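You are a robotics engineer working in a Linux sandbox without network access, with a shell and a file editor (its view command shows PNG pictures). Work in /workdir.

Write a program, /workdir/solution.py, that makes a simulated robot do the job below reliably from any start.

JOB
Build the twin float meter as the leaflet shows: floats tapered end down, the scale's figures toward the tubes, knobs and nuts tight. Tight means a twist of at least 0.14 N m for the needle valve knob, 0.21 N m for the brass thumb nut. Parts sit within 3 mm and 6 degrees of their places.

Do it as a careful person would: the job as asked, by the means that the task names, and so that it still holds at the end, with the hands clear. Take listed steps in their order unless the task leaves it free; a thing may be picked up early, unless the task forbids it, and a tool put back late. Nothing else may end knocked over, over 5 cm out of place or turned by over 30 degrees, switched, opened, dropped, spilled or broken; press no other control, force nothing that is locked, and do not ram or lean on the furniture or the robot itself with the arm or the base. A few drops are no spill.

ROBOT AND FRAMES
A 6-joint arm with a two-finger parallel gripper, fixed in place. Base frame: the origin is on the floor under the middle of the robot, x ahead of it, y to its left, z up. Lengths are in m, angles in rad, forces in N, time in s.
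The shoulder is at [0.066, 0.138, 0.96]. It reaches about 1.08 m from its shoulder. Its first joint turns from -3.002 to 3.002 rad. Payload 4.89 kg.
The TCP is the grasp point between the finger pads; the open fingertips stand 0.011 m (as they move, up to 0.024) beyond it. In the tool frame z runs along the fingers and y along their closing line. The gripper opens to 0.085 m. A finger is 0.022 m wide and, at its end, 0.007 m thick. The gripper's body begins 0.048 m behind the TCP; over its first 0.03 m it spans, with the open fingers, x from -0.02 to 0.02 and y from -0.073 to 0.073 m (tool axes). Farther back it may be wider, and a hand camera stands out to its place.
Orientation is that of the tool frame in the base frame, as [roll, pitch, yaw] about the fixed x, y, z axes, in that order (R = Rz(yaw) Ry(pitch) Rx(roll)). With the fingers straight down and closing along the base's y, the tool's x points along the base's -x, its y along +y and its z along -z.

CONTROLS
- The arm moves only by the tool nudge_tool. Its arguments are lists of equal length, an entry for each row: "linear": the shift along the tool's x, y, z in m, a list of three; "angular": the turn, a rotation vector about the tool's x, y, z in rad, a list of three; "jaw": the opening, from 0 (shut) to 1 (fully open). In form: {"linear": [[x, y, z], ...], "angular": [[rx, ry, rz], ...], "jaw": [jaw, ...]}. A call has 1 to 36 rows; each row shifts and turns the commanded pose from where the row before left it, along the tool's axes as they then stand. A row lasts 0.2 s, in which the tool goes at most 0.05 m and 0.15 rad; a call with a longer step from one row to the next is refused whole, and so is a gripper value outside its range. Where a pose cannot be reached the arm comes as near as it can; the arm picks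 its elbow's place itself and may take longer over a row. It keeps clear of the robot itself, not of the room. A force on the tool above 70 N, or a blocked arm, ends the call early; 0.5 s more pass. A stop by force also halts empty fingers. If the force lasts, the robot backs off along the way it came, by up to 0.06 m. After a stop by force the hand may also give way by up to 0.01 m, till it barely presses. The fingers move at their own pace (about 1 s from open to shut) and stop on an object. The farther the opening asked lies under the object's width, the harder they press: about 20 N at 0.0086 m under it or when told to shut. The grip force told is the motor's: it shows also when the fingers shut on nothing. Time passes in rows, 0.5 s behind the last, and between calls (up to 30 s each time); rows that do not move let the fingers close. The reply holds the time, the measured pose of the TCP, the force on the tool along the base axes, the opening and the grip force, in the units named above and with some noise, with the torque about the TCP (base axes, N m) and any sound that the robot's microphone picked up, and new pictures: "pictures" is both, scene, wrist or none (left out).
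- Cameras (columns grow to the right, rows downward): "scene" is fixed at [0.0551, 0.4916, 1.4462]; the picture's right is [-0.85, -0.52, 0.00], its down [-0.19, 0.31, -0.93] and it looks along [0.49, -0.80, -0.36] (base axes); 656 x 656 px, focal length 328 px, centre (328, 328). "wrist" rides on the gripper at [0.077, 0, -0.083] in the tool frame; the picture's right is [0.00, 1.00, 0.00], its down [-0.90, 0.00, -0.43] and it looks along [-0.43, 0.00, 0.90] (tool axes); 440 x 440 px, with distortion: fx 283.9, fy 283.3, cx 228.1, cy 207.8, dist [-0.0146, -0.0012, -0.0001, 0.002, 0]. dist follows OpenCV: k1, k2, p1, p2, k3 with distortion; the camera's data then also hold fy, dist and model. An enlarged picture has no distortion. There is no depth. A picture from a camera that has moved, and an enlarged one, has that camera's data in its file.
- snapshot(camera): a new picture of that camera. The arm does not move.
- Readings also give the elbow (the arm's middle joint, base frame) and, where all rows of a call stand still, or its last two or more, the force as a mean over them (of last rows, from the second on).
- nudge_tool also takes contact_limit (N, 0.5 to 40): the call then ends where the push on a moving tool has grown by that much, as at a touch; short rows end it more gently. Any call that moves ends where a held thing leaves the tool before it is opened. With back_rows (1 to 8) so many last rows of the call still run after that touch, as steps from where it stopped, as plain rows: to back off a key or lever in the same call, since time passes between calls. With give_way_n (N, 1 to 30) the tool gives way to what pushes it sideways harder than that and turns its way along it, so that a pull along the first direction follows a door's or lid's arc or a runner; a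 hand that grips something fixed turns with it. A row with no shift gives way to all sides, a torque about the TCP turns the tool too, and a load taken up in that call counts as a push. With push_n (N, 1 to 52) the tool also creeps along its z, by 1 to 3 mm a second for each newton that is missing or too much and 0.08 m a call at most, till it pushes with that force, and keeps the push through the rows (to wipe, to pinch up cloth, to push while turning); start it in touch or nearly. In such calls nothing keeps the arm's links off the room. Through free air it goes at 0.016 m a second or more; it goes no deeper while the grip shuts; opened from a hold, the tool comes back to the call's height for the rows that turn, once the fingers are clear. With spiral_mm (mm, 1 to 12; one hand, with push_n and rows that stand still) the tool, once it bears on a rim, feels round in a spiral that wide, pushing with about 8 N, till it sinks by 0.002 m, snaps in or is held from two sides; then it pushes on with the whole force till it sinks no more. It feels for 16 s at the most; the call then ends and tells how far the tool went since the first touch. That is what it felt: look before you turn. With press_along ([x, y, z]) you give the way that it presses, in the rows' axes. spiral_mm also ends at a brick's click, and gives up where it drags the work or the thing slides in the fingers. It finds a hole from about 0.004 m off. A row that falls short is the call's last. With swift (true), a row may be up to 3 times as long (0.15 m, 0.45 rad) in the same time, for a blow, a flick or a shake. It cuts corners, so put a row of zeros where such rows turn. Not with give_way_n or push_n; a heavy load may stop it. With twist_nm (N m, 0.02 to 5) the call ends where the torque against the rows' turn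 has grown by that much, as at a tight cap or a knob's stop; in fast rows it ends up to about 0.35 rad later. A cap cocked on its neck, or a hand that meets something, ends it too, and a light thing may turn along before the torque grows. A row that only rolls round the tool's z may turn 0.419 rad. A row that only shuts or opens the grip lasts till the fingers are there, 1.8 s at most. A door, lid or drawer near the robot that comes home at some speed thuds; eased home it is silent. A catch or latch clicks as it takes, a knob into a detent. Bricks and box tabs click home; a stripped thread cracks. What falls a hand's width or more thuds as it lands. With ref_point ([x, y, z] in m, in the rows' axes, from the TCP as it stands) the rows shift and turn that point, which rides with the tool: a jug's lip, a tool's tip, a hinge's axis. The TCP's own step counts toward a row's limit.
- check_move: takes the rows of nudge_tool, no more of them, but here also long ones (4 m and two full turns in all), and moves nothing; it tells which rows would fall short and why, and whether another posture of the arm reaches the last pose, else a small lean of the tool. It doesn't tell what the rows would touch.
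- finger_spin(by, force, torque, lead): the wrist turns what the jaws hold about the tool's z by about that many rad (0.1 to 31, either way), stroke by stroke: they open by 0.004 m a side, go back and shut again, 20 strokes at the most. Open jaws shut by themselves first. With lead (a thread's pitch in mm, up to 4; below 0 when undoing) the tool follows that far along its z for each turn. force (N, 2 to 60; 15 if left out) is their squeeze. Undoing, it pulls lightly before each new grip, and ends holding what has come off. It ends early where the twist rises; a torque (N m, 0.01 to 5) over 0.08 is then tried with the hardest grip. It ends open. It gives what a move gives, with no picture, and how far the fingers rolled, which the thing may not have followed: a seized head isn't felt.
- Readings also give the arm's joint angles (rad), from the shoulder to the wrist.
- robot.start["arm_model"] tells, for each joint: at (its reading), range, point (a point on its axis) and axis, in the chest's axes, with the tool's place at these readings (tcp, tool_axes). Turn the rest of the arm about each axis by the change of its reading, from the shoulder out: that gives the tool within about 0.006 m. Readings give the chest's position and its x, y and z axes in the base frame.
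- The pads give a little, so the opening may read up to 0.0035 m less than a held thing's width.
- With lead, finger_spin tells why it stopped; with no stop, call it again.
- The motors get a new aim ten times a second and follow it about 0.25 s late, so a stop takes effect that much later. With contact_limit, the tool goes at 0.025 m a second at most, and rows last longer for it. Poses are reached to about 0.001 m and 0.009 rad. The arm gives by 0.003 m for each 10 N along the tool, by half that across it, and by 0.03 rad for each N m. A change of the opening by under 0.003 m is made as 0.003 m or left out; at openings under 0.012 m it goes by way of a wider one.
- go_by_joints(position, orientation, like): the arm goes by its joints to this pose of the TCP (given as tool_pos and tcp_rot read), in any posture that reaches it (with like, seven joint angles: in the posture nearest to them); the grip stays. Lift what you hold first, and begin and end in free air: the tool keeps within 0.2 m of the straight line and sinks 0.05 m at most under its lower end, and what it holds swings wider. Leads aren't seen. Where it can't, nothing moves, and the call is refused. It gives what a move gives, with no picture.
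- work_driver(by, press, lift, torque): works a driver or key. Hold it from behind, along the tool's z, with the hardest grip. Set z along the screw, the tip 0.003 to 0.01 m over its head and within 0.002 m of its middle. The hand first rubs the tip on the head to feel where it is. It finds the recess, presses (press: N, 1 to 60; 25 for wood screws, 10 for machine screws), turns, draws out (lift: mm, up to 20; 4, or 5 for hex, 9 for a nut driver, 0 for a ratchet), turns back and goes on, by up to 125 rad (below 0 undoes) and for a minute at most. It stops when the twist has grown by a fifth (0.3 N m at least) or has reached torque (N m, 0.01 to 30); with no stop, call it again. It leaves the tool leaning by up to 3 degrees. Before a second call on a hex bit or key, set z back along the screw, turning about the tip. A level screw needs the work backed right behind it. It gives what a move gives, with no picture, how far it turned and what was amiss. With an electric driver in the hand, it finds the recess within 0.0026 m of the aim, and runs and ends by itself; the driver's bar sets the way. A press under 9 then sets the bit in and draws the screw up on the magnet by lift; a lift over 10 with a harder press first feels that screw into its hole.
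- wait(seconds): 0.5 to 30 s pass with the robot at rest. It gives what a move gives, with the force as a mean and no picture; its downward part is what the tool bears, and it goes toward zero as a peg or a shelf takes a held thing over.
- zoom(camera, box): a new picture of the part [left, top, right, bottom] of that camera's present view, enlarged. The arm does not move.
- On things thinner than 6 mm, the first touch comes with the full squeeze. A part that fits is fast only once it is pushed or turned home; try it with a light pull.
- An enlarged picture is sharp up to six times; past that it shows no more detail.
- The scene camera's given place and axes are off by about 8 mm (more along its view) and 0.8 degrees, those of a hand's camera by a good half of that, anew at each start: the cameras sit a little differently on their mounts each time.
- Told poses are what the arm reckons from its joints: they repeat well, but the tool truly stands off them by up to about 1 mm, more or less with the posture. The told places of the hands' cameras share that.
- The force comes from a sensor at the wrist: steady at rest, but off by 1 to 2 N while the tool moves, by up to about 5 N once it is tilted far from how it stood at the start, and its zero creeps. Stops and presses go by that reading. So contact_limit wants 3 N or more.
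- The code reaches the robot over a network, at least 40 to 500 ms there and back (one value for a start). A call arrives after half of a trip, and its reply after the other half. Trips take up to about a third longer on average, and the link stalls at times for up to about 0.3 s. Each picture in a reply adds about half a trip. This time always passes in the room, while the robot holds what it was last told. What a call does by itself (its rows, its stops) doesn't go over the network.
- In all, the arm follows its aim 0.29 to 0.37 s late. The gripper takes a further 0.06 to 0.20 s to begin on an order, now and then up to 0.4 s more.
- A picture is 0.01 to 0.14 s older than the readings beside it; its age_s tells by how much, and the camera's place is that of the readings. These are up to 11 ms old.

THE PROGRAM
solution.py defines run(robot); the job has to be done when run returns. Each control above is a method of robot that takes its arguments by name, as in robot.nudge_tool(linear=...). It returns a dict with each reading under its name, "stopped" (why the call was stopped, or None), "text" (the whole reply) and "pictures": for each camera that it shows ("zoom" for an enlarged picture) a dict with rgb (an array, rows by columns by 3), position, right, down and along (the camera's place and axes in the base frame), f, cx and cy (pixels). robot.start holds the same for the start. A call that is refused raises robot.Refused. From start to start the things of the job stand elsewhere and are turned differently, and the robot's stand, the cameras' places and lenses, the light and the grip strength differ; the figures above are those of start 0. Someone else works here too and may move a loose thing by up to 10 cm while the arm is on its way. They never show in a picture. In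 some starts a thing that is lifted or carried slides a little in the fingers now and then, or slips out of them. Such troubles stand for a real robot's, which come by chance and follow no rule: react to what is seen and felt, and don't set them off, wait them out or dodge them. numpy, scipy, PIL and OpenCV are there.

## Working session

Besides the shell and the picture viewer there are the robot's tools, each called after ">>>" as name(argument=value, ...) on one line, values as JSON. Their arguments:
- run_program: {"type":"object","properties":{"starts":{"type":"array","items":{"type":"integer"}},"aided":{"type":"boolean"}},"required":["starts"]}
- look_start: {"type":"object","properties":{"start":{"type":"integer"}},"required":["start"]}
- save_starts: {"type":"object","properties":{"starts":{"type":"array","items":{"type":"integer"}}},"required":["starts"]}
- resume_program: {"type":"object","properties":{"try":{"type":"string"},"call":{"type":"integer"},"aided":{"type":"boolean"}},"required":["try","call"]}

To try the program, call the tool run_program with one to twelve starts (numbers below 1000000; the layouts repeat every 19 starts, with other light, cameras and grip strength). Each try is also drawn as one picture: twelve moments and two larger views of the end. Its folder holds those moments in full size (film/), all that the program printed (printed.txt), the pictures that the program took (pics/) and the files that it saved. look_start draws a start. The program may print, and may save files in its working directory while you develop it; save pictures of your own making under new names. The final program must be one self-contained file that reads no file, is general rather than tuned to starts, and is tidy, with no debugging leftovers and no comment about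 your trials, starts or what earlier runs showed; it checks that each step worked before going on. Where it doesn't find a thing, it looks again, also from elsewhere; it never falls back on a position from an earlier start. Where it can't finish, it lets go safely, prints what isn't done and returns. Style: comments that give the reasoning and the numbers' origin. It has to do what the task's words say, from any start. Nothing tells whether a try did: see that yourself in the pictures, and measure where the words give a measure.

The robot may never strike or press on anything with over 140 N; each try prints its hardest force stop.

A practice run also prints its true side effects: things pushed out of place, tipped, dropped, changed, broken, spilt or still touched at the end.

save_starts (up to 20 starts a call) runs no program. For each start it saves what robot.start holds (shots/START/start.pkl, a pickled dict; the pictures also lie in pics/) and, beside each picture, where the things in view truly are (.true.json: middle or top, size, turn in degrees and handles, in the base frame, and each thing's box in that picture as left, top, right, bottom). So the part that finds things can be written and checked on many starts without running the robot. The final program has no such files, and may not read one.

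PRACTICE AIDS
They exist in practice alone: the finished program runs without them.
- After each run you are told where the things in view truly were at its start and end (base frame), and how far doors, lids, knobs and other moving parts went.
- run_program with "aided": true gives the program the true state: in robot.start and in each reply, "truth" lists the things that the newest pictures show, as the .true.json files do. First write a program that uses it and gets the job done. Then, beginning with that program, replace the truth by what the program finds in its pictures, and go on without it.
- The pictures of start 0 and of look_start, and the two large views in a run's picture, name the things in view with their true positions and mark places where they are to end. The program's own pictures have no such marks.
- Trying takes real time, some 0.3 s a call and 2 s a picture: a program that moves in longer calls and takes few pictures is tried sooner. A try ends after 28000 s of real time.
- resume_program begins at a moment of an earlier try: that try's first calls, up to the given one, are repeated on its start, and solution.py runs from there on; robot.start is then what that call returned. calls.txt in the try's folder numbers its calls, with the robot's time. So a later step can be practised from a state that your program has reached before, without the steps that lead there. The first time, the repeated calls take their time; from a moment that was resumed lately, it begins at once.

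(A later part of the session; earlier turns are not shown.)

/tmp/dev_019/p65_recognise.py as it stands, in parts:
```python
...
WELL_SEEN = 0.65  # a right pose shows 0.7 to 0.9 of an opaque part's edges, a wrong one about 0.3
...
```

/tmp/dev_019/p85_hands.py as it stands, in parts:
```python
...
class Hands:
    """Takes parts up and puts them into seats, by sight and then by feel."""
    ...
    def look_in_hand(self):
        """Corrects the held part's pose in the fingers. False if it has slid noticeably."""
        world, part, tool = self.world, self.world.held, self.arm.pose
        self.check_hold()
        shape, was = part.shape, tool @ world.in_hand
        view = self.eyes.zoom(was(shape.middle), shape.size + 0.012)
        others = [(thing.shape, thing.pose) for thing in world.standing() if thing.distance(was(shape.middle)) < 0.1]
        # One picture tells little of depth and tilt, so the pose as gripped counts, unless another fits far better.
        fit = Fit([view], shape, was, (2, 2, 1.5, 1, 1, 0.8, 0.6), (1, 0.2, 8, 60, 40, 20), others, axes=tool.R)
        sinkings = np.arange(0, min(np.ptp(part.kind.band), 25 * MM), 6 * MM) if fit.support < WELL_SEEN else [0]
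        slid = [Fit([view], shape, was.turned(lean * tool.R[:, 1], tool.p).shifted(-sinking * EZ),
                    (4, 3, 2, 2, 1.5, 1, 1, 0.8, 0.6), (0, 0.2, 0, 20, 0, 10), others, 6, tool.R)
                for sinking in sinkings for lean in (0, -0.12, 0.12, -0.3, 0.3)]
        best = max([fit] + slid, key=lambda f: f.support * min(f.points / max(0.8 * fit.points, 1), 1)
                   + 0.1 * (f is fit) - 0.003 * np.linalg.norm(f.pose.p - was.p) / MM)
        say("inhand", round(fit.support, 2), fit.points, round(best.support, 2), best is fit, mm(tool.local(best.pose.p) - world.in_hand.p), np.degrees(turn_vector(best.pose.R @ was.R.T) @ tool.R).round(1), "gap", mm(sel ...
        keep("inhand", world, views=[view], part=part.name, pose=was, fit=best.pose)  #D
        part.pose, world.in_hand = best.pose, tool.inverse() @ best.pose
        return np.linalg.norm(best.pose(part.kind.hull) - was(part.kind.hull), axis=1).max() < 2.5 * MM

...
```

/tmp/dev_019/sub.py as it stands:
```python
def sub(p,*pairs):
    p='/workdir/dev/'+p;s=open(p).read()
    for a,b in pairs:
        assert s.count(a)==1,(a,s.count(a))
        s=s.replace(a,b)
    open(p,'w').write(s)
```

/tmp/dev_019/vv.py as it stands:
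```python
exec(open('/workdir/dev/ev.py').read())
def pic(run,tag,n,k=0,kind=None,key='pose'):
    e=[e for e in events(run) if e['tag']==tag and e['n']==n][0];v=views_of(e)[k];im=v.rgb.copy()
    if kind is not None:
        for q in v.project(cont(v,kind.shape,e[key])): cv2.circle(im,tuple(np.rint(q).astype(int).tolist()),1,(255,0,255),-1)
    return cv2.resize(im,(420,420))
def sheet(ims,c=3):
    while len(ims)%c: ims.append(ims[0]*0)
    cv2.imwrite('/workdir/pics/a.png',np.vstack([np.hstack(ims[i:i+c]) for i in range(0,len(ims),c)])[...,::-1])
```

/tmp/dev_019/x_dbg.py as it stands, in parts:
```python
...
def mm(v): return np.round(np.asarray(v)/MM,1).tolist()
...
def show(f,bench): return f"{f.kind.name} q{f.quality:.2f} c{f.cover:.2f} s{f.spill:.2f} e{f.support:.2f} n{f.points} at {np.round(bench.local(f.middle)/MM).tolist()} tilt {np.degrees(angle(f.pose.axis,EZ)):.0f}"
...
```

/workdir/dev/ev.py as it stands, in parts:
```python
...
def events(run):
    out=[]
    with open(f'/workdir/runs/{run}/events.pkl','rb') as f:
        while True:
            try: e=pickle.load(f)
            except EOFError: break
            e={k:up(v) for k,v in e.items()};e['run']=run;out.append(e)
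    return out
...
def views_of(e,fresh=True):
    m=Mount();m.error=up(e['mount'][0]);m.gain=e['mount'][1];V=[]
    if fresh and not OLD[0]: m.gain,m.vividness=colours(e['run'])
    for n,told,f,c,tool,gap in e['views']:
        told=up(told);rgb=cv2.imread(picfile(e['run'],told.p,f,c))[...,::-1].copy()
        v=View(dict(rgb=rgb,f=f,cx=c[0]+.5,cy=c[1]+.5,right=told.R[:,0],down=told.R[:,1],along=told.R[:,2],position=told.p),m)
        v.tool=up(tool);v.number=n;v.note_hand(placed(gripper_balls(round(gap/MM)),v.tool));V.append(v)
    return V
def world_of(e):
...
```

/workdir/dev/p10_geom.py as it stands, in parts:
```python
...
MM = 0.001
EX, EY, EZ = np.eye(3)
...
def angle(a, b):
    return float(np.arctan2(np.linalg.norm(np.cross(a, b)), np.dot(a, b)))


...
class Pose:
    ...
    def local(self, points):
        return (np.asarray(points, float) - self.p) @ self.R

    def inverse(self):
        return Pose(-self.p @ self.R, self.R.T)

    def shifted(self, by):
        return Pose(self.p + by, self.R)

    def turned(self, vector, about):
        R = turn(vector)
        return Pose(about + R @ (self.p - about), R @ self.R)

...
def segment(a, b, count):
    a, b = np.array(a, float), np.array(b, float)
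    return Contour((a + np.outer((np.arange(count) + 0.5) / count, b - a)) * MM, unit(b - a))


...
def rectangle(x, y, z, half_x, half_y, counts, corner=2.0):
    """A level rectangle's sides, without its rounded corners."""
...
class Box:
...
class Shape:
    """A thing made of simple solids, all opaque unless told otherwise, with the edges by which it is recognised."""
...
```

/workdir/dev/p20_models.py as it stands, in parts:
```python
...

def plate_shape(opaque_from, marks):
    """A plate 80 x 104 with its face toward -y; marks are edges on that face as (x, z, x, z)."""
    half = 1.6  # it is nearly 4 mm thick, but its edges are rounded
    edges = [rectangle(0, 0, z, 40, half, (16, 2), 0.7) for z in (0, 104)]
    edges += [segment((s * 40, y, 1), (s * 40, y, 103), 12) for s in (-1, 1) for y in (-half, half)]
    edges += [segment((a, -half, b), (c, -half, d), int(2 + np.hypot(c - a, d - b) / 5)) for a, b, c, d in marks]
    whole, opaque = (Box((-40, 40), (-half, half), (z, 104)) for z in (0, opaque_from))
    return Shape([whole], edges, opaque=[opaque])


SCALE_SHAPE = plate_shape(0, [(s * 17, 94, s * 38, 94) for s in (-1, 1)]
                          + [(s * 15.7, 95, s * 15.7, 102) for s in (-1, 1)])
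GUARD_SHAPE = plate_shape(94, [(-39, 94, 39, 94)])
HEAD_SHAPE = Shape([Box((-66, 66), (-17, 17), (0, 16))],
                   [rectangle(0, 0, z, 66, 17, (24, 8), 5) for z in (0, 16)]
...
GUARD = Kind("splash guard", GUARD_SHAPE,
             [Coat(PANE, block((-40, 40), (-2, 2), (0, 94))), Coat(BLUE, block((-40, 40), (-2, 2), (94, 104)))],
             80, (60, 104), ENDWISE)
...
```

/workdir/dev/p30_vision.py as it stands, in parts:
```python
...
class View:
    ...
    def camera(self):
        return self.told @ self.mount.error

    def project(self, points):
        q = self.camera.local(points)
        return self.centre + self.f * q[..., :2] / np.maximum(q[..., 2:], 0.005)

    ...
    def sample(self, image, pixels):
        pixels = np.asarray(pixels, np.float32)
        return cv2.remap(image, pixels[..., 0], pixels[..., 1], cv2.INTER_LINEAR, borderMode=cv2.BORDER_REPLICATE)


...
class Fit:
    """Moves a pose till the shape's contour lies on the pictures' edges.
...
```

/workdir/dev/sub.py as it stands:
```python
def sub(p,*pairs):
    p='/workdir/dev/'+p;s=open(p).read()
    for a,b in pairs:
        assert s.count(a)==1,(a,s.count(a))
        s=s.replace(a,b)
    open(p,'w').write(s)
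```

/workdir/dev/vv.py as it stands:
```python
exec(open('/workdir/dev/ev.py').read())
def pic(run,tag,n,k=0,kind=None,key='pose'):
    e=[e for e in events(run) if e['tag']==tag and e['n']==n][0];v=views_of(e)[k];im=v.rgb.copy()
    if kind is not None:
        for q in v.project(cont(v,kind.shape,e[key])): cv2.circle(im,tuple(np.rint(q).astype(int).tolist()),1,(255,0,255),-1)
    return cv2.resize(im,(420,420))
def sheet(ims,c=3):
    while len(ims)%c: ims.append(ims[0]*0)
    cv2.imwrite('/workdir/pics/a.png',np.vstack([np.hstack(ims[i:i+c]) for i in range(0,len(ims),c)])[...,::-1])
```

View /workdir/pics/a.png

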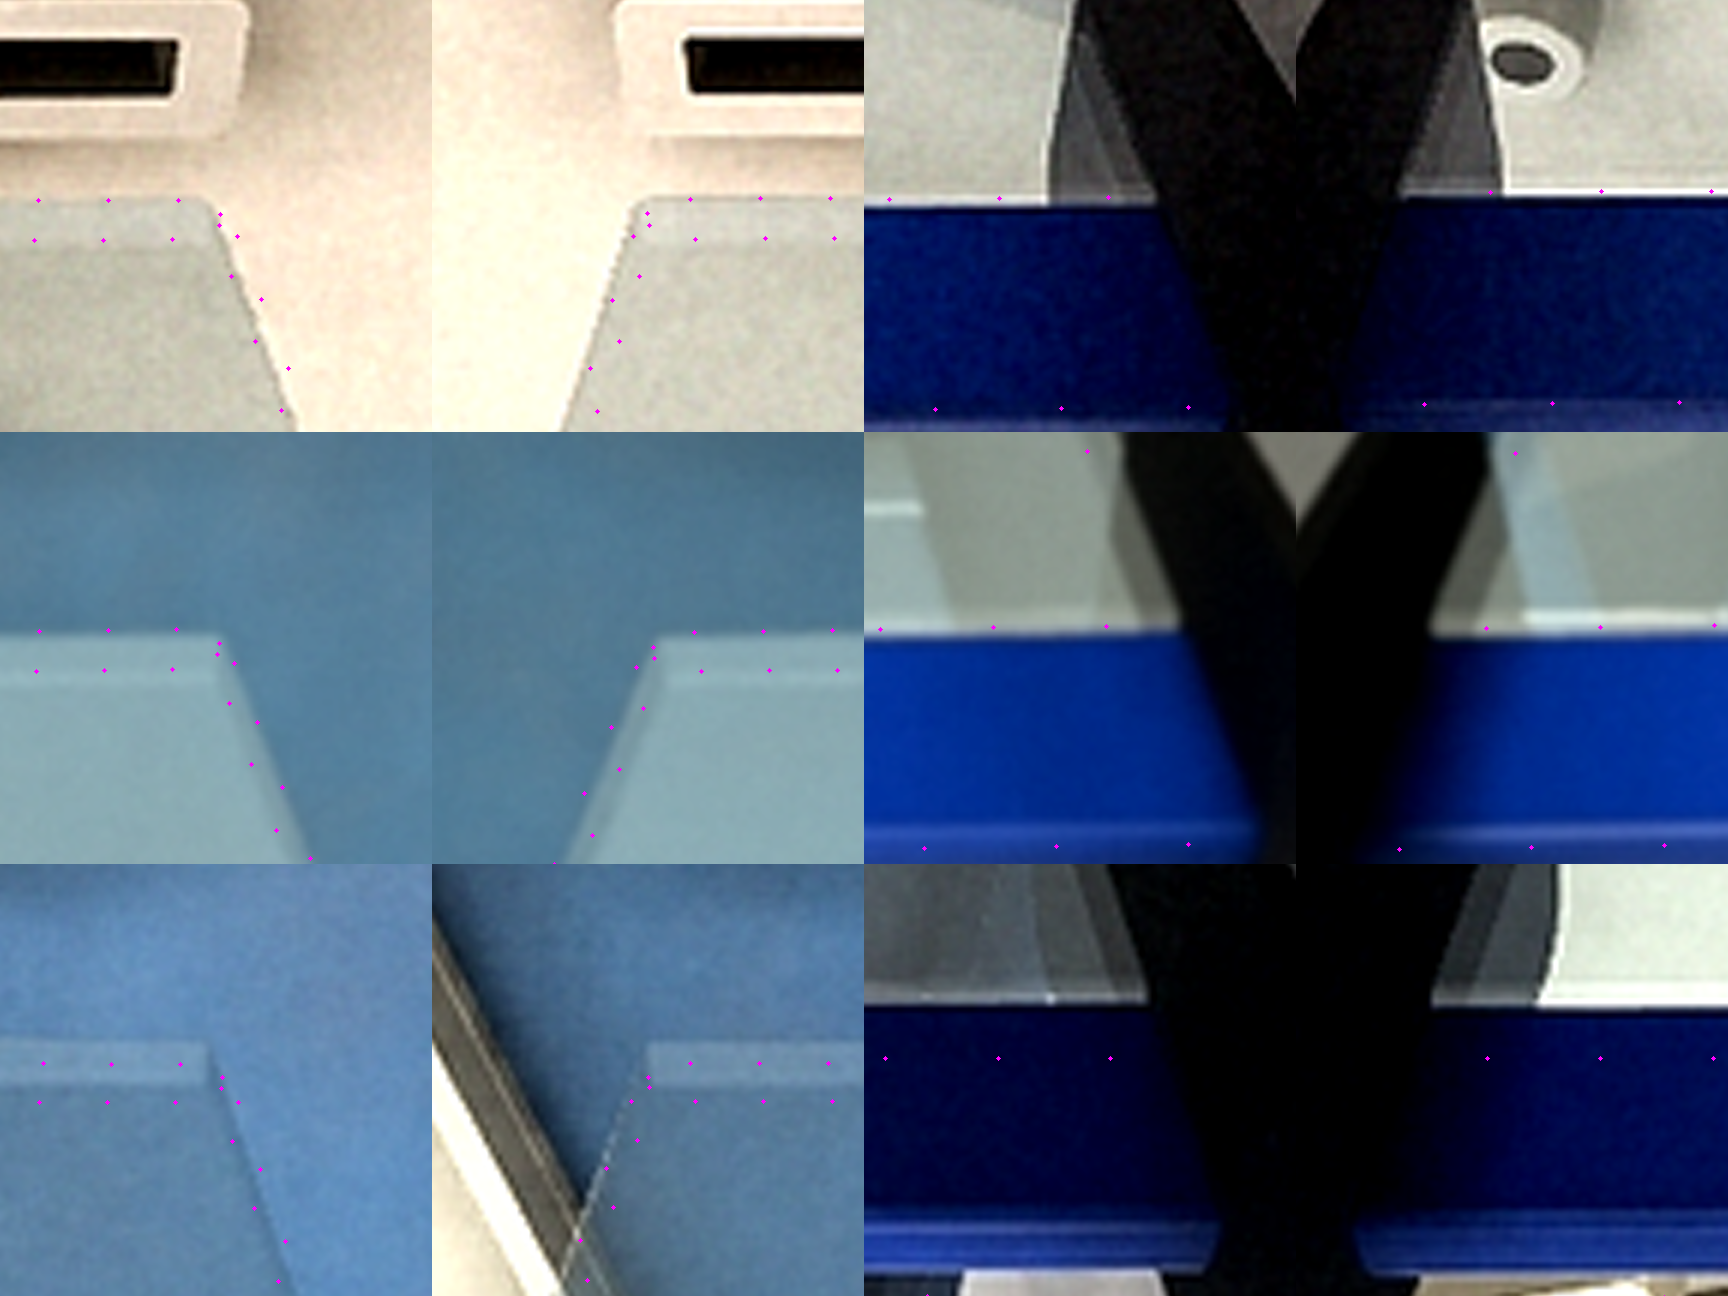

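```bash
cd /workdir; cat > /tmp/e.py <<'E'
exec(open('/workdir/dev/sub.py').read())
sub('p20_models.py',
('''def plate_shape(opaque_from, marks):
    """A plate 80 x 104 with its face toward -y; marks are edges on that face as (x, z, x, z)."""
    half = 1.6  # it is nearly 4 mm thick, but its edges are rounded
''','''def plate_shape(half, opaque_from, marks):
    """A plate 80 x 104 with its face toward -y; marks are edges on that face as (x, z, x, z)."""
'''),
("SCALE_SHAPE = plate_shape(0, [","# The plates are nearly 4 mm thick, but their edges are rounded. Both edges of the clear guard's foot show.\nSCALE_SHAPE = plate_shape(1.6, 0, ["),
("plate_shape(94, [","plate_shape(1.8, 16, ["))
s=open('/workdir/dev/p85_hands.py').read()
a=s.index("        # One picture tells little of depth and tilt");b=s.index('        say("inhand"')
s=s[:a]+'''
        def refit(sinking, lean=None):
            pose = was.shifted(-sinking * EZ)
            if lean is None:
                return Fit([view], shape, pose, (2, 2, 1.5, 1, 1, 0.8, 0.6), (1, 0.2, 8, 60, 40, 20), others, axes=tool.R)
            return Fit([view], shape, pose.turned(lean * tool.R[:, 1], tool.p), (4, 3, 2, 2, 1.5, 1, 1, 0.8, 0.6),
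                       (0, 0.2, 0, 20, 0, 10), others, 6, tool.R)

        # One picture tells little of depth and tilt, so the simplest account gets a lead:
        # it sits as gripped, or it has sunk straight down, or it has also swung between the pads.
        fit, slide = refit(0), min(np.ptp(part.kind.band), 25 * MM)
        sinkings = np.arange(0, slide, 2 * MM) if fit.support < WELL_SEEN else [0]
        leans = np.arange(-0.3, 0.31, 0.06) if shape.size > 0.1 else (0, -0.12, 0.12, -0.3, 0.3)
        accounts = ([(0.14, fit)] + [(0.1, refit(sinking)) for sinking in sinkings[1:]]
                    + [(0, refit(sinking, lean)) for sinking in sinkings[::3] for lean in leans])
        _, best = max(accounts, key=lambda a: a[0] + a[1].support * min(a[1].points / max(0.8 * fit.points, 1), 1)
                      - 0.003 * np.linalg.norm(a[1].pose.p - was.p) / MM)
'''+s[b:]
open('/workdir/dev/p85_hands.py','w').write(s)
E
python3 /tmp/e.py; cat > dev/w3.py <<'E'
exec(open('/workdir/dev/vv.py').read())
def say(*a): OUT.append(a)
for run in sys.argv[1:]:
    run=run.split('/')[-1];k=0
    for e in events(run):
        if e['tag']!='inhand': continue
        k+=e['part']==GUARD.name
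        if k>9 and e['part']==GUARD.name: continue
        w=world_of(e);v=views_of(e)[0];w.in_hand=e['tool'].inverse()@e['pose']
        class E_: zoom=staticmethod(lambda *a:v)
        class F_: eyes=E_
        h=Hands(w,F_);h.check_hold=lambda:None;OUT=[];t0=time.time();h.look_in_hand()
        d=np.linalg.norm(w.held.pose(w.held.kind.hull)-e['fit'](w.held.kind.hull),axis=1).max()
        if d>0.0007 or OUT[0][3]<0.45 or not OUT[0][4]: print(run,e['n'],e['part'],*OUT[0][1:7],'diff',mm(d),round(time.time()-t0,1))
E
(OMP_NUM_THREADS=1 python3 dev/w3.py runs/013_* runs/014_* > /tmp/o1 2>&1 &  OMP_NUM_THREADS=1 python3 dev/w3.py runs/017_start{0,1,3,5,9} runs/019_* > /tmp/o2 2>&1; wait); cat /tmp/o1 /tmp/o2
```

```text
013_start0 314 splash guard 0.53 101 0.53 True [-0.1, 0.5, 0.0] [-0.  -0.1  0. ] diff 6.1 1.7
013_start0 316 splash guard 0.36 94 0.6 False [1.0, -1.1, 2.1] [ 0.2  2.3 -0.1] diff 10.5 2.3
013_start0 318 splash guard 0.35 105 0.63 False [8.7, 0.2, 1.7] [ 0.1  7.9 -0.2] diff 7.8 1.7
013_start10 127 needle valve knob 0.78 75 0.92 False [0.2, 0.2, 0.9] [-0.1  0.6  0. ] diff 0.0 0.2
013_start10 227 wide float 0.53 76 0.69 False [0.9, -0.4, -0.8] [ 0.   2.5 -0. ] diff 0.0 0.7
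013_start10 303 narrow float 0.6 48 0.6 True [0.2, -0.0, 0.0] [ 0.  -0.  -0.1] diff 1.6 0.6
013_start13 310 splash guard 0.56 97 0.56 True [-0.3, -0.4, 0.2] [ 0.1 -0.6 -0.3] diff 8.4 1.7
013_start13 379 splash guard 0.36 95 0.55 False [3.2, -0.9, 3.1] [0.1 6.9 0. ] diff 12.9 1.8
013_start13 383 splash guard 0.31 108 0.31 True [0.1, -0.3, 0.1] [ 0.  -0.3 -0.1] diff 0.3 1.5
013_start13 404 splash guard 0.29 91 0.63 False [8.4, -0.4, -7.5] [0.1 7.4 0.7] diff 0.3 1.7
013_start13 406 splash guard 0.42 77 0.77 False [5.1, -0.4, 8.3] [-0.2 -0.9 -0.4] diff 11.0 1.5
013_start13 408 splash guard 0.53 80 0.81 False [6.7, -0.0, 7.7] [-0.  -1.3  0.1] diff 10.3 1.2
013_start13 535 splash guard 0.49 106 0.8 False [4.6, -0.7, -0.8] [-0.1  2.8 -0.1] diff 3.9 1.3
013_start3 116 needle valve knob 0.33 119 0.76 False [1.2, 0.0, 3.4] [ 0.1 -0.1 -0.1] diff 0.1 0.6
013_start3 135 needle valve knob 0.71 76 0.71 True [1.1, -0.4, 0.1] [-0.   0.1  0. ] diff 0.9 0.3
013_start3 321 scale plate 0.65 62 0.83 False [2.5, 0.1, -0.5] [ 0.   1.4 -0.2] diff 2.8 0.5
013_start3 355 splash guard 0.39 99 0.56 False [0.0, -0.1, 4.1] [-0.  -0.5 -0. ] diff 4.4 2.4
013_start3 357 splash guard 0.61 102 0.61 True [0.6, 0.1, -0.1] [-0.1  0.5 -0.1] diff 2.6 2.3
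013_start3 493 splash guard 0.42 103 0.42 True [-0.0, -0.0, -0.1] [0.1 0.1 0. ] diff 1.2 2.4
014_start0 471 splash guard 0.5 107 0.65 False [0.1, 0.5, 3.8] [-0.3  0.1  0.3] diff 1.4 1.7
014_start10 177 needle valve knob 0.79 74 0.79 True [0.5, -0.1, 0.1] [-0.   0.2  0. ] diff 0.8 0.4
014_start10 291 wide sight tube 0.4 217 0.4 True [0.1, 0.1, 0.1] [-0.1 -0.1 -0. ] diff 0.0 2.1
014_start10 344 wide float 0.55 77 0.55 True [-0.2, -0.2, -0.0] [ 0.   0.3 -0. ] diff 1.4 0.8
014_start10 489 splash guard 0.46 108 0.57 False [-0.8, -0.0, 1.9] [-0.1 -0.2  0. ] diff 2.2 1.6
014_start10 533 head block 0.65 59 0.82 False [-0.7, -0.0, -0.1] [-0.  -1.9 -0. ] diff 0.4 1.2
014_start3 119 needle valve knob 0.55 116 0.75 False [-1.4, -0.9, 2.1] [ 0.2 -2.6 -0.2] diff 0.0 0.8
014_start3 302 wide sight tube 0.34 175 0.54 False [0.3, -0.1, 2.1] [ 0.3 -0.3  0. ] diff 1.1 2.1
014_start3 574 scale plate 0.3 86 0.83 False [-0.4, -0.4, 4.0] [ 0.   0.4 -0.1] diff 0.5 1.7
014_start4 388 wide float 0.58 76 0.58 True [0.0, -0.2, 0.0] [-0.   0.2 -0. ] diff 1.7 0.7
014_start4 796 scale plate 0.75 87 0.92 False [0.3, -0.5, 1.5] [0.1 0.4 0.1] diff 0.0 0.5
014_start7 317 wide sight tube 0.39 130 0.39 True [-0.4, -0.5, -0.0] [0.2 0.  0. ] diff 0.0 2.5
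014_start7 339 narrow sight tube 0.38 206 0.38 True [0.2, -0.1, 0.0] [ 0.2 -0.1 -0. ] diff 0.0 2.3
014_start7 342 narrow sight tube 0.4 206 0.4 True [-0.7, -0.2, -0.1] [0.  0.2 0. ] diff 0.0 2.2
014_start7 364 wide float 0.54 74 0.67 False [-0.8, 0.2, 1.9] [ 0.   0.2 -0. ] diff 3.1 0.9
014_start7 490 splash guard 0.48 107 0.58 False [-1.2, 0.6, 1.9] [-0.1 -0.3 -0.1] diff 2.1 1.5
014_start7 516 head block 0.75 57 0.75 True [0.0, -0.1, 0.0] [-0.  -0.2  0. ] diff 1.6 0.3
017_start0 424 scale plate 0.57 86 0.75 False [-0.4, -0.4, 3.9] [ 0.1  0.3 -0.1] diff 0.6 1.2
017_start3 349 narrow float 0.57 48 0.77 False [0.5, -0.4, -0.9] [-0.1  1.7  0. ] diff 0.0 0.7
017_start3 471 scale plate 0.35 88 0.75 False [-3.9, 0.3, 15.7] [ 0.1 -0.3 -0.1] diff 16.3 1.8
017_start3 477 scale plate 0.43 89 0.76 False [-3.3, 0.1, 15.7] [ 0.  -0.5 -0. ] diff 16.1 1.9
017_start5 182 needle valve knob 0.21 76 0.76 False [0.5, 0.1, 2.1] [-0.   0.1  0. ] diff 0.5 0.6
017_start5 185 needle valve knob 0.2 75 0.8 False [0.5, 0.1, 2.1] [-0.  0.  0.] diff 0.6 0.6
017_start5 290 wide sight tube 0.44 210 0.44 True [0.2, 0.8, -0.0] [-0.2  0.  -0. ] diff 0.0 2.2
017_start5 306 narrow sight tube 0.39 205 0.39 True [0.1, 0.0, 0.0] [-0.  -0.1 -0. ] diff 0.0 1.9
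017_start5 324 narrow sight tube 0.22 202 0.22 True [-0.6, -0.1, -0.0] [0.  0.3 0. ] diff 0.0 1.7
017_start5 327 narrow sight tube 0.26 194 0.26 True [0.2, 0.4, -0.0] [0.1 0.  0. ] diff 4.5 2.1
017_start5 330 narrow sight tube 0.38 133 0.38 True [0.0, 0.2, 0.0] [-0.1  0.  -0.1] diff 0.0 2.1
017_start5 349 wide float 0.53 80 0.64 False [-0.4, 0.4, 2.0] [-0.   0.1  0. ] diff 2.5 0.7
017_start9 277 wide sight tube 0.39 205 0.39 True [0.0, 0.5, -0.0] [-0. -0. -0.] diff 0.0 1.9
017_start9 280 wide sight tube 0.41 206 0.41 True [-0.1, -0.6, -0.0] [-0.   0.1 -0. ] diff 0.0 2.4
017_start9 296 narrow sight tube 0.37 207 0.37 True [-0.2, 0.1, -0.0] [ 0.2  0.  -0. ] diff 0.0 1.9
017_start9 299 narrow sight tube 0.41 209 0.41 True [0.5, -0.2, 0.0] [ 0.1 -0.  -0. ] diff 0.0 2.2
017_start9 318 wide float 0.6 77 0.6 True [-0.4, -0.2, -0.1] [-0.   0.2  0. ] diff 1.8 0.8
017_start9 333 narrow float 0.6 55 0.76 False [0.6, 0.2, 0.4] [0.3 1.9 0. ] diff 0.0 0.7
017_start9 419 splash guard 0.48 107 0.58 False [-0.9, 0.2, 1.8] [ 0.  -0.1  0. ] diff 1.9 1.3
019_start0 637 brass thumb nut 0.58 118 0.87 False [-0.4, 0.5, -0.6] [ 0.   0.7 -0.1] diff 0.0 0.7
019_start10 335 narrow float 0.59 50 0.59 True [0.5, 0.5, 0.1] [-0.  -0.1  0. ] diff 1.3 0.7
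019_start10 356 narrow float 0.67 55 0.67 True [0.5, -0.3, 0.0] [ 0.   0.2 -0. ] diff 1.2 0.3
019_start12 550 splash guard 0.58 81 0.74 False [-4.1, 0.7, 1.6] [ 0.4 -2.5 -0.5] diff 6.0 1.6
019_start12 553 splash guard 0.59 86 0.81 False [-5.1, 1.5, -2.8] [-0.2 -3.9 -0.1] diff 5.7 1.6
019_start12 561 splash guard 0.53 87 0.79 False [-4.7, 1.0, -2.0] [-0.2 -3.5  0. ] diff 4.6 1.6
019_start12 569 splash guard 0.56 86 0.62 False [-1.5, 0.0, 0.0] [-0.2 -0.8 -0. ] diff 2.4 1.6
019_start12 577 splash guard 0.6 88 0.66 False [-1.7, 0.1, -0.0] [-0.2 -0.9 -0.2] diff 2.2 1.6
019_start12 585 splash guard 0.6 87 0.77 False [-3.1, -0.9, -4.3] [ 0.1 -3.4  0.2] diff 5.3 1.6
019_start12 594 splash guard 0.56 85 0.62 False [-1.9, 0.1, -0.3] [-0.2 -1.1 -0.1] diff 3.5 1.6
019_start12 602 splash guard 0.48 87 0.9 False [-6.5, -0.3, -1.7] [-0.  -4.3  0.1] diff 8.5 1.7
019_start4 259 narrow float 0.58 55 0.73 False [0.9, 0.1, -0.8] [-0.1  1.4  0. ] diff 1.3 0.9
019_start4 594 splash guard 0.44 104 0.44 True [-0.0, -0.7, 0.1] [ 0.2 -0.2 -0.2] diff 0.3 1.9
019_start6 439 narrow sight tube 0.44 195 0.44 True [-0.2, 0.2, -0.1] [ 0.3  0.1 -0. ] diff 0.0 1.9
019_start6 535 narrow float 0.56 27 0.73 False [-3.4, 0.6, 3.3] [-0.   1.6  0. ] diff 0.6 0.6
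019_start6 759 splash guard 0.3 87 0.66 False [4.3, 1.0, -3.9] [-0.2  4.4 -0.1] diff 3.7 1.0
019_start8 519 splash guard 0.52 98 0.58 False [0.1, -0.5, 3.7] [-0.   0.4 -0.1] diff 5.4 1.7
```

```bash
cd /workdir; cat > /tmp/a.py <<'E'
exec(open('/workdir/dev/vv.py').read())
for kind,L in ((GUARD,(('013_start0',311),('013_start13',307),('013_start3',352),('014_start10',489),('014_start2',490),('014_start7',490),('017_start0',450),('017_start1',489),('017_start9',419),('019_start0',473),('019_start10',436),('019_start12',532),('019_start4',594),('019_start8',493))),):
  for run,n in L:
    e=[e for e in events(run) if e['tag']=='inhand' and e['n']==n][0];v=views_of(e)[0];P=e['pose']
    s=np.sign(P.local(v.camera.p)[1]);out=[]
    for y,z,dirn,rng in ((1.8*s,0,EY*s,2.2),(-1.8*s,0,EY*s,2),(1.8*s,94,EZ,3),(1.8*s,104,EZ,3),(-1.8*s,104,EY*s,3)):
        ts=np.arange(-rng,rng+.01,0.1);pts=segment((-28,y,z),(28,y,z),40).points
        prof=np.array([v.sample(v.tone,v.project(P(pts+t*MM*dirn))[None])[0].mean(0) for t in ts])
        g=np.linalg.norm(prof[2:]-prof[:-2],axis=1);pk=[i for i in range(1,len(g)-1) if g[i]>=g[i-1] and g[i]>g[i+1] and g[i]>0.35*g.max()]
        out.append([round(float(ts[i+1]),1) for i in sorted(pk,key=lambda i:-g[i])[:2]])
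    print(run,n,round(np.degrees(angle(e['tool'].axis,-P.axis))),out)
E
OMP_NUM_THREADS=1 python3 /tmp/a.py
```

```text
013_start0 311 10 [[-0.1, 1.2], [-0.3], [0.5], [0.6, 2.1], [2.7, 0.5]]
013_start13 307 10 [[0.0, 1.9], [-0.1], [0.5], [0.5, 2.2], [2.7, 0.0]]
013_start3 352 10 [[0.7, 1.0], [0.2], [-0.3], [-0.2, 1.3], [1.7, 1.0]]
014_start10 489 10 [[-0.4], [-0.5, -1.1], [0.1], [1.7, -1.1], [1.1]]
014_start2 490 10 [[-0.3], [-0.6, 0.4], [0.9], [2.6, -0.2], [-0.3, -1.6]]
014_start7 490 10 [[-0.7], [-1.0], [0.5], [2.1, -1.0], [0.7, -2.3]]
017_start0 450 10 [[-0.3], [-0.4], [0.5, -0.6], [2.3, -0.6], [0.2]]
017_start1 489 10 [[-0.2, -0.4], [-0.3], [0.4], [1.9, -0.7], [0.5]]
017_start9 419 10 [[-0.6], [-1.1, 0.3], [0.5], [1.9, 2.4], [0.7, -0.3]]
019_start0 473 10 [[0.3], [0.3], [-0.2, -1.3], [1.3, -1.3], [1.4]]
019_start10 436 10 [[-0.1, 0.1], [-0.5, -0.3], [0.2], [1.3, -1.0], [1.2]]
019_start12 532 10 [[-0.5], [-0.6], [0.4], [1.7, -0.7], [0.4]]
019_start4 594 10 [[0.0, -1.0], [-0.4, -0.9], [0.4], [1.7, -0.9], [0.7, 0.1]]
019_start8 493 0 [[0.1, -0.5], [-0.1, -0.3], [0.1, -1.1], [2.6], [0.6]]
```

```bash
cd /workdir; cat > /tmp/e.py <<'E'
s=open('/workdir/dev/p20_models.py').read()
a=s.index("def plate_shape");b=s.index("HEAD_SHAPE =")
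s=s[:a]+'''def plate_shape(half, top_half, opaque, marks):
    """A plate 80 x 104 with its face toward -y; marks are edges on that face as (x, z, x, z)."""
    edges = [rectangle(0, 0, z, 40, y, (16, 2), 0.7) for y, z in ((half, 0), (top_half, 104))]
    edges += [segment((s * 40, y, 1), (s * 40, y, 103), 12) for s in (-1, 1) for y in (-half, half)]
    edges += [segment((a, -half, b), (c, -half, d), int(2 + np.hypot(c - a, d - b) / 5)) for a, b, c, d in marks]
    return Shape([Box((-40, 40), (-half, half), (0, 104))], edges, opaque=[Box((-40, 40), (-half, half), opaque)])


# The plates are 4 mm thick, less where their edges are rounded. Both edges of the clear guard's foot show.
SCALE_SHAPE = plate_shape(1.6, 1.6, (0, 104), [(s * 17, 94, s * 38, 94) for s in (-1, 1)]
                          + [(s * 15.7, 95, s * 15.7, 102) for s in (-1, 1)])
GUARD_SHAPE = plate_shape(1.9, 0.9, (16, 103), [(-39, 94.5, 39, 94.5)])
'''+s[b:]
open('/workdir/dev/p20_models.py','w').write(s)
E
python3 /tmp/e.py; sed -e "s/if e\['tag'\]!='inhand': continue/if e['tag']!='inhand' or e['part']!=GUARD.name: continue/" -e 's/if d>0.0007 or.*OUT\[0\]\[4\]: print/print/' -e 's/k>9/k>(8 if "019_start12"==run else 2)/' dev/w3.py > /tmp/w3g.py;  (OMP_NUM_THREADS=1 python3 /tmp/w3g.py runs/013_* runs/014_* > /tmp/o1 2>&1 &  OMP_NUM_THREADS=1 python3 /tmp/w3g.py runs/017_start{0,1,3,5,9} runs/019_* > /tmp/o2 2>&1; wait); cat /tmp/o1 /tmp/o2
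```

```text
013_start0 311 splash guard 0.67 107 0.67 True [-0.1, -0.8, 0.0] [-0.   0.   0.1] diff 0.6 0.4
013_start0 314 splash guard 0.57 101 0.57 True [-0.2, 0.4, 0.1] [ 0.  -0.3 -0.1] diff 6.0 1.6
013_start13 307 splash guard 0.71 106 0.71 True [0.1, -0.4, -0.0] [-0.1  0.1 -0.1] diff 0.7 0.3
013_start13 310 splash guard 0.46 96 0.46 True [-0.2, -0.3, 0.1] [ 0.  -0.4 -0.1] diff 8.3 2.0
013_start3 352 splash guard 0.69 106 0.69 True [0.3, -0.5, 0.1] [ 0.  -0.2 -0.2] diff 0.7 0.4
013_start3 355 splash guard 0.37 99 0.7 False [4.1, -1.9, 1.9] [0.3 1.1 0.1] diff 3.7 2.4
014_start0 471 splash guard 0.44 107 0.71 False [0.0, 0.5, 4.0] [-0.4 -0.3  0.3] diff 1.5 1.2
014_start0 473 splash guard 0.66 108 0.66 True [-0.1, 0.7, 0.0] [-0.2 -0.1 -0.1] diff 0.2 0.3
014_start10 489 splash guard 0.62 108 0.62 True [-0.3, -0.1, 0.1] [ 0.  -0.3 -0. ] diff 3.8 1.2
014_start10 491 splash guard 0.59 111 0.59 True [-0.4, 0.3, 0.0] [ 0.  -0.2  0. ] diff 0.4 0.9
014_start2 490 splash guard 0.7 107 0.7 True [-0.5, -0.2, -0.0] [-0.  -0.1  0. ] diff 0.3 0.2
014_start7 490 splash guard 0.6 107 0.6 True [-0.8, 0.5, 0.1] [ 0.  -0.4 -0.1] diff 0.3 1.2
017_start0 450 splash guard 0.57 107 0.68 False [-0.9, -0.5, 1.9] [ 0.1 -0.3 -0.1] diff 2.2 1.5
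017_start1 489 splash guard 0.6 107 0.6 True [-0.2, -0.6, 0.0] [ 0.1 -0.1 -0.3] diff 0.3 1.2
017_start9 419 splash guard 0.53 107 0.59 False [-1.2, 0.2, 2.0] [ 0.1 -0.6  0. ] diff 2.1 1.3
019_start0 473 splash guard 0.71 91 0.71 True [0.1, -0.4, 0.1] [-0.  -0.3  0.2] diff 0.2 0.3
019_start10 436 splash guard 0.68 92 0.68 True [-0.2, -0.1, 0.1] [ 0.1 -0.2 -0.2] diff 0.4 0.3
019_start12 532 splash guard 0.61 93 0.61 True [-0.5, -0.1, 0.1] [-0.  -0.3 -0. ] diff 0.2 1.1
019_start12 550 splash guard 0.38 79 0.52 False [-3.0, 0.6, 0.9] [ 0.1 -0.7 -0.7] diff 4.2 1.3
019_start12 553 splash guard 0.45 87 0.68 False [-10.0, 0.3, 0.8] [ 0.  -3.6  0.1] diff 10.5 1.2
019_start12 561 splash guard 0.39 87 0.61 False [-5.8, 0.4, -1.2] [-0.4 -4.4 -0.1] diff 6.9 1.2
019_start12 569 splash guard 0.45 88 0.45 True [-1.0, -0.3, -0.4] [-0.2 -0.3 -0. ] diff 2.0 1.5
019_start12 577 splash guard 0.45 88 0.51 False [-2.2, 0.1, 0.2] [-0.1 -0.5 -0.2] diff 2.3 1.2
019_start12 585 splash guard 0.43 87 0.66 False [-9.9, 0.6, 0.7] [ 0.  -3.6  0.1] diff 10.6 1.5
019_start12 594 splash guard 0.4 86 0.68 False [-10.2, 0.4, 0.2] [-0.1 -4.   0.1] diff 11.4 1.5
019_start4 594 splash guard 0.48 105 0.48 True [-0.1, -0.7, 0.1] [ 0.2 -0.1 -0.3] diff 0.4 1.7
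019_start6 759 splash guard 0.46 88 0.8 False [4.3, 1.0, -3.6] [-0.2  3.3 -0.1] diff 5.3 1.2
019_start6 761 splash guard 0.35 89 0.77 False [2.7, 0.0, -2.0] [-0.1 -1.  -0. ] diff 4.9 1.3
019_start8 493 splash guard 0.63 108 0.63 True [-0.0, -1.1, 0.1] [-0.1 -0.2 -0. ] diff 0.4 1.6
019_start8 519 splash guard 0.42 96 0.6 False [0.0, -0.4, 4.0] [-0.  -0.3 -0.1] diff 5.2 1.6
```

```bash
cd /workdir; cat > /tmp/e.py <<'E'
exec(open('/workdir/dev/sub.py').read())
sub('p20_models.py',("plate_shape(1.9, 0.9, (16, 103)","plate_shape(1.9, 1.4, (16, 103)"),("((half, 0), (top_half, 104))","((half, 0), (top_half, opaque[1] / 3 + 104 * 2 / 3))"))
E
python3 /tmp/e.py; (OMP_NUM_THREADS=1 python3 /tmp/w3g.py runs/013_* runs/014_* > /tmp/o1 2>&1 &  OMP_NUM_THREADS=1 python3 /tmp/w3g.py runs/017_start{0,1,3,5,9} runs/019_* > /tmp/o2 2>&1; wait); cat /tmp/o1 /tmp/o2
```

```text
013_start0 311 splash guard 0.61 107 0.61 True [-0.1, -0.7, 0.0] [-0.   0.1  0.1] diff 0.5 1.7
013_start0 314 splash guard 0.53 101 0.53 True [-0.2, 0.4, 0.0] [ 0.  -0.2 -0.1] diff 6.0 2.3
013_start13 307 splash guard 0.61 107 0.61 True [0.2, -0.4, -0.2] [-0.2  0.5  0. ] diff 0.2 1.6
013_start13 310 splash guard 0.58 96 0.58 True [-0.2, -0.4, 0.2] [ 0.1 -0.7 -0.2] diff 8.4 2.3
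013_start3 352 splash guard 0.56 106 0.76 False [14.2, -0.3, -0.6] [-0.1 10.3 -0.3] diff 14.1 1.5
013_start3 355 splash guard 0.37 99 0.65 False [0.0, -0.1, 4.1] [-0.  -0.5 -0.1] diff 4.3 2.0
014_start0 471 splash guard 0.48 107 0.59 False [0.6, 0.5, 2.0] [-0.2 -0.   0.2] diff 1.1 1.9
014_start0 473 splash guard 0.68 108 0.68 True [-0.1, 0.7, -0.0] [-0.2 -0.1 -0.1] diff 0.2 0.4
014_start10 489 splash guard 0.63 108 0.63 True [-0.3, -0.1, 0.1] [ 0.1 -0.3 -0.1] diff 3.8 1.6
014_start10 491 splash guard 0.56 110 0.56 True [-0.4, 0.3, 0.0] [ 0.  -0.2  0. ] diff 0.4 1.4
014_start2 490 splash guard 0.68 107 0.68 True [-0.5, -0.2, -0.1] [ 0.  -0.1  0. ] diff 0.4 0.3
014_start7 490 splash guard 0.62 107 0.62 True [-0.8, 0.5, 0.1] [ 0.  -0.4 -0.1] diff 0.3 1.6
017_start0 450 splash guard 0.63 107 0.63 True [-0.3, -0.7, 0.0] [ 0.2 -0.1 -0.1] diff 0.2 1.4
017_start1 489 splash guard 0.71 107 0.71 True [-0.3, -0.6, 0.0] [ 0.1 -0.1 -0.3] diff 0.3 0.3
017_start9 419 splash guard 0.63 107 0.63 True [-0.7, 0.3, 0.1] [-0.  -0.4  0. ] diff 0.4 1.1
019_start0 473 splash guard 0.7 91 0.7 True [0.1, -0.4, 0.1] [-0.1 -0.3  0.2] diff 0.2 0.4
019_start10 436 splash guard 0.74 94 0.74 True [-0.2, -0.1, 0.1] [ 0.1 -0.2 -0.2] diff 0.4 0.3
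019_start12 532 splash guard 0.67 93 0.67 True [-0.5, -0.1, 0.0] [ 0.  -0.2 -0.1] diff 0.2 0.3
019_start12 550 splash guard 0.33 81 0.54 False [-3.2, 0.7, 0.9] [ 0.1 -0.6 -0.6] diff 4.3 1.7
019_start12 553 splash guard 0.39 85 0.47 False [-1.7, 0.0, 0.1] [-0.2 -0.8 -0.2] diff 1.8 1.6
019_start12 561 splash guard 0.34 86 0.48 False [-8.4, -0.5, 2.6] [-0.  -0.1 -0. ] diff 8.4 1.8
019_start12 569 splash guard 0.38 86 0.38 True [-0.6, -0.2, -0.6] [-0.2 -0.7 -0.1] diff 1.8 1.9
019_start12 577 splash guard 0.41 88 0.51 False [-1.8, 0.1, -0.0] [-0.2 -0.9 -0.3] diff 2.2 1.7
019_start12 585 splash guard 0.42 87 0.49 False [-1.8, 0.3, 0.0] [-0.2 -0.8 -0.2] diff 2.0 1.8
019_start12 594 splash guard 0.35 86 0.51 False [-2.0, 0.0, -0.3] [-0.2 -1.2 -0.1] diff 3.6 1.7
019_start4 594 splash guard 0.53 105 0.53 True [-0.1, -0.6, 0.1] [ 0.1 -0.1 -0.2] diff 0.4 1.6
019_start6 759 splash guard 0.37 88 0.66 False [4.3, 1.0, -3.8] [-0.2  2.9 -0.1] diff 6.3 1.3
019_start6 761 splash guard 0.33 89 0.64 False [2.7, 0.0, -2.2] [-0.1 -1.3 -0. ] diff 5.6 1.3
019_start8 493 splash guard 0.68 106 0.68 True [-0.0, -1.0, 0.0] [0.  0.1 0. ] diff 0.3 0.4
019_start8 519 splash guard 0.48 98 0.67 False [0.7, -0.6, 2.1] [ 0.1 -0.3 -0.1] diff 6.8 2.1
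```

```bash
cd /workdir; cat > /tmp/a.py <<'E'
exec(open('/workdir/dev/vv.py').read())
ims=[]
for run,lo,hi in (('019_start4',500,530),('019_start6',609,620),('019_start6',970,980),('019_start4',316,322)):
    for e in events(run):
        if e['tag']=='inspect' and lo<=e['n']<=hi and len(e['views'])==2: ims+=[cv2.resize(v.rgb,(420,420)) for v in views_of(e)];print(run,e['n'])
sheet(ims[:12],4)
E
OMP_NUM_THREADS=1 python3 /tmp/a.py; grep -v "  lower" runs/019_start6/log.txt | awk '$2>=609 && $2<=717 || $2>=970' | sed 's/np.float64//g' | cut -c1-220 | head -24
```

```text
019_start4 507
019_start4 525
019_start4 530
019_start6 615
019_start6 976
  1103  609 TROUBLE dropped on purpose []
  1114  615 inspect 2 ['scale plate q0.58 c0.18 s0.01 e0.42 n105 at [214.0, 58.0, 53.0] tilt 27']
  1119  617 inspect 3 ['scale plate q-0.00 c0.00 s0.00 e0.00 n1 at [313.0, 66.0, 56.0] tilt 180']
  1145  647 guesses scale plate 50 []
  1145  647 guesses scale plate 10 []
  1216  717 guesses scale plate 50 []
  1216  717 guesses scale plate 10 []
  1216  717 FOUND None true [([183.0, 24.0, 56.0], 7)]
  1216  717 FAILED scale plate it wasn't found
  1216  717 ===== splash guard
  1216  717 plan seat 0.41 grip [0.0, 3.9, 89.3] 10 slant 10
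  1668  970 TROUBLE the arm was stopped on its way: stopped in row 4: the held thing left the tool; the commanded pose is now the measured one []
  1679  976 inspect 2 ['splash guard q0.06 c0.00 s0.00 e0.06 n90 at [-95.0, -218.0, 30.0] tilt 109', 'head block q0.35 c0.00 s0.05 e0.40 n65 at [-24.0, -265.0, 68.0] tilt 96']
  1708 1006 guesses splash guard 10 []
  1708 1006 guesses splash guard 50 []
  1775 1076 guesses splash guard 10 []
  1775 1076 guesses splash guard 50 []
  1775 1076 FOUND None true [([-39.0, -230.0, 2.0], 90)]
  1775 1076 FAILED splash guard it wasn't found
  1785 1077 SHORT [-0.5, 1.2, -16.1] [-0. -0. -0.] clock: 1784.9
tool_pos: [0.547, -0.6675, 1.1549]
tcp_rot: [3.14, 0.106, 1.454]
wrist_force: [-0.9, -1.0, -0.5]
ft_torque: [0.09, -0.12, 0.0]
```

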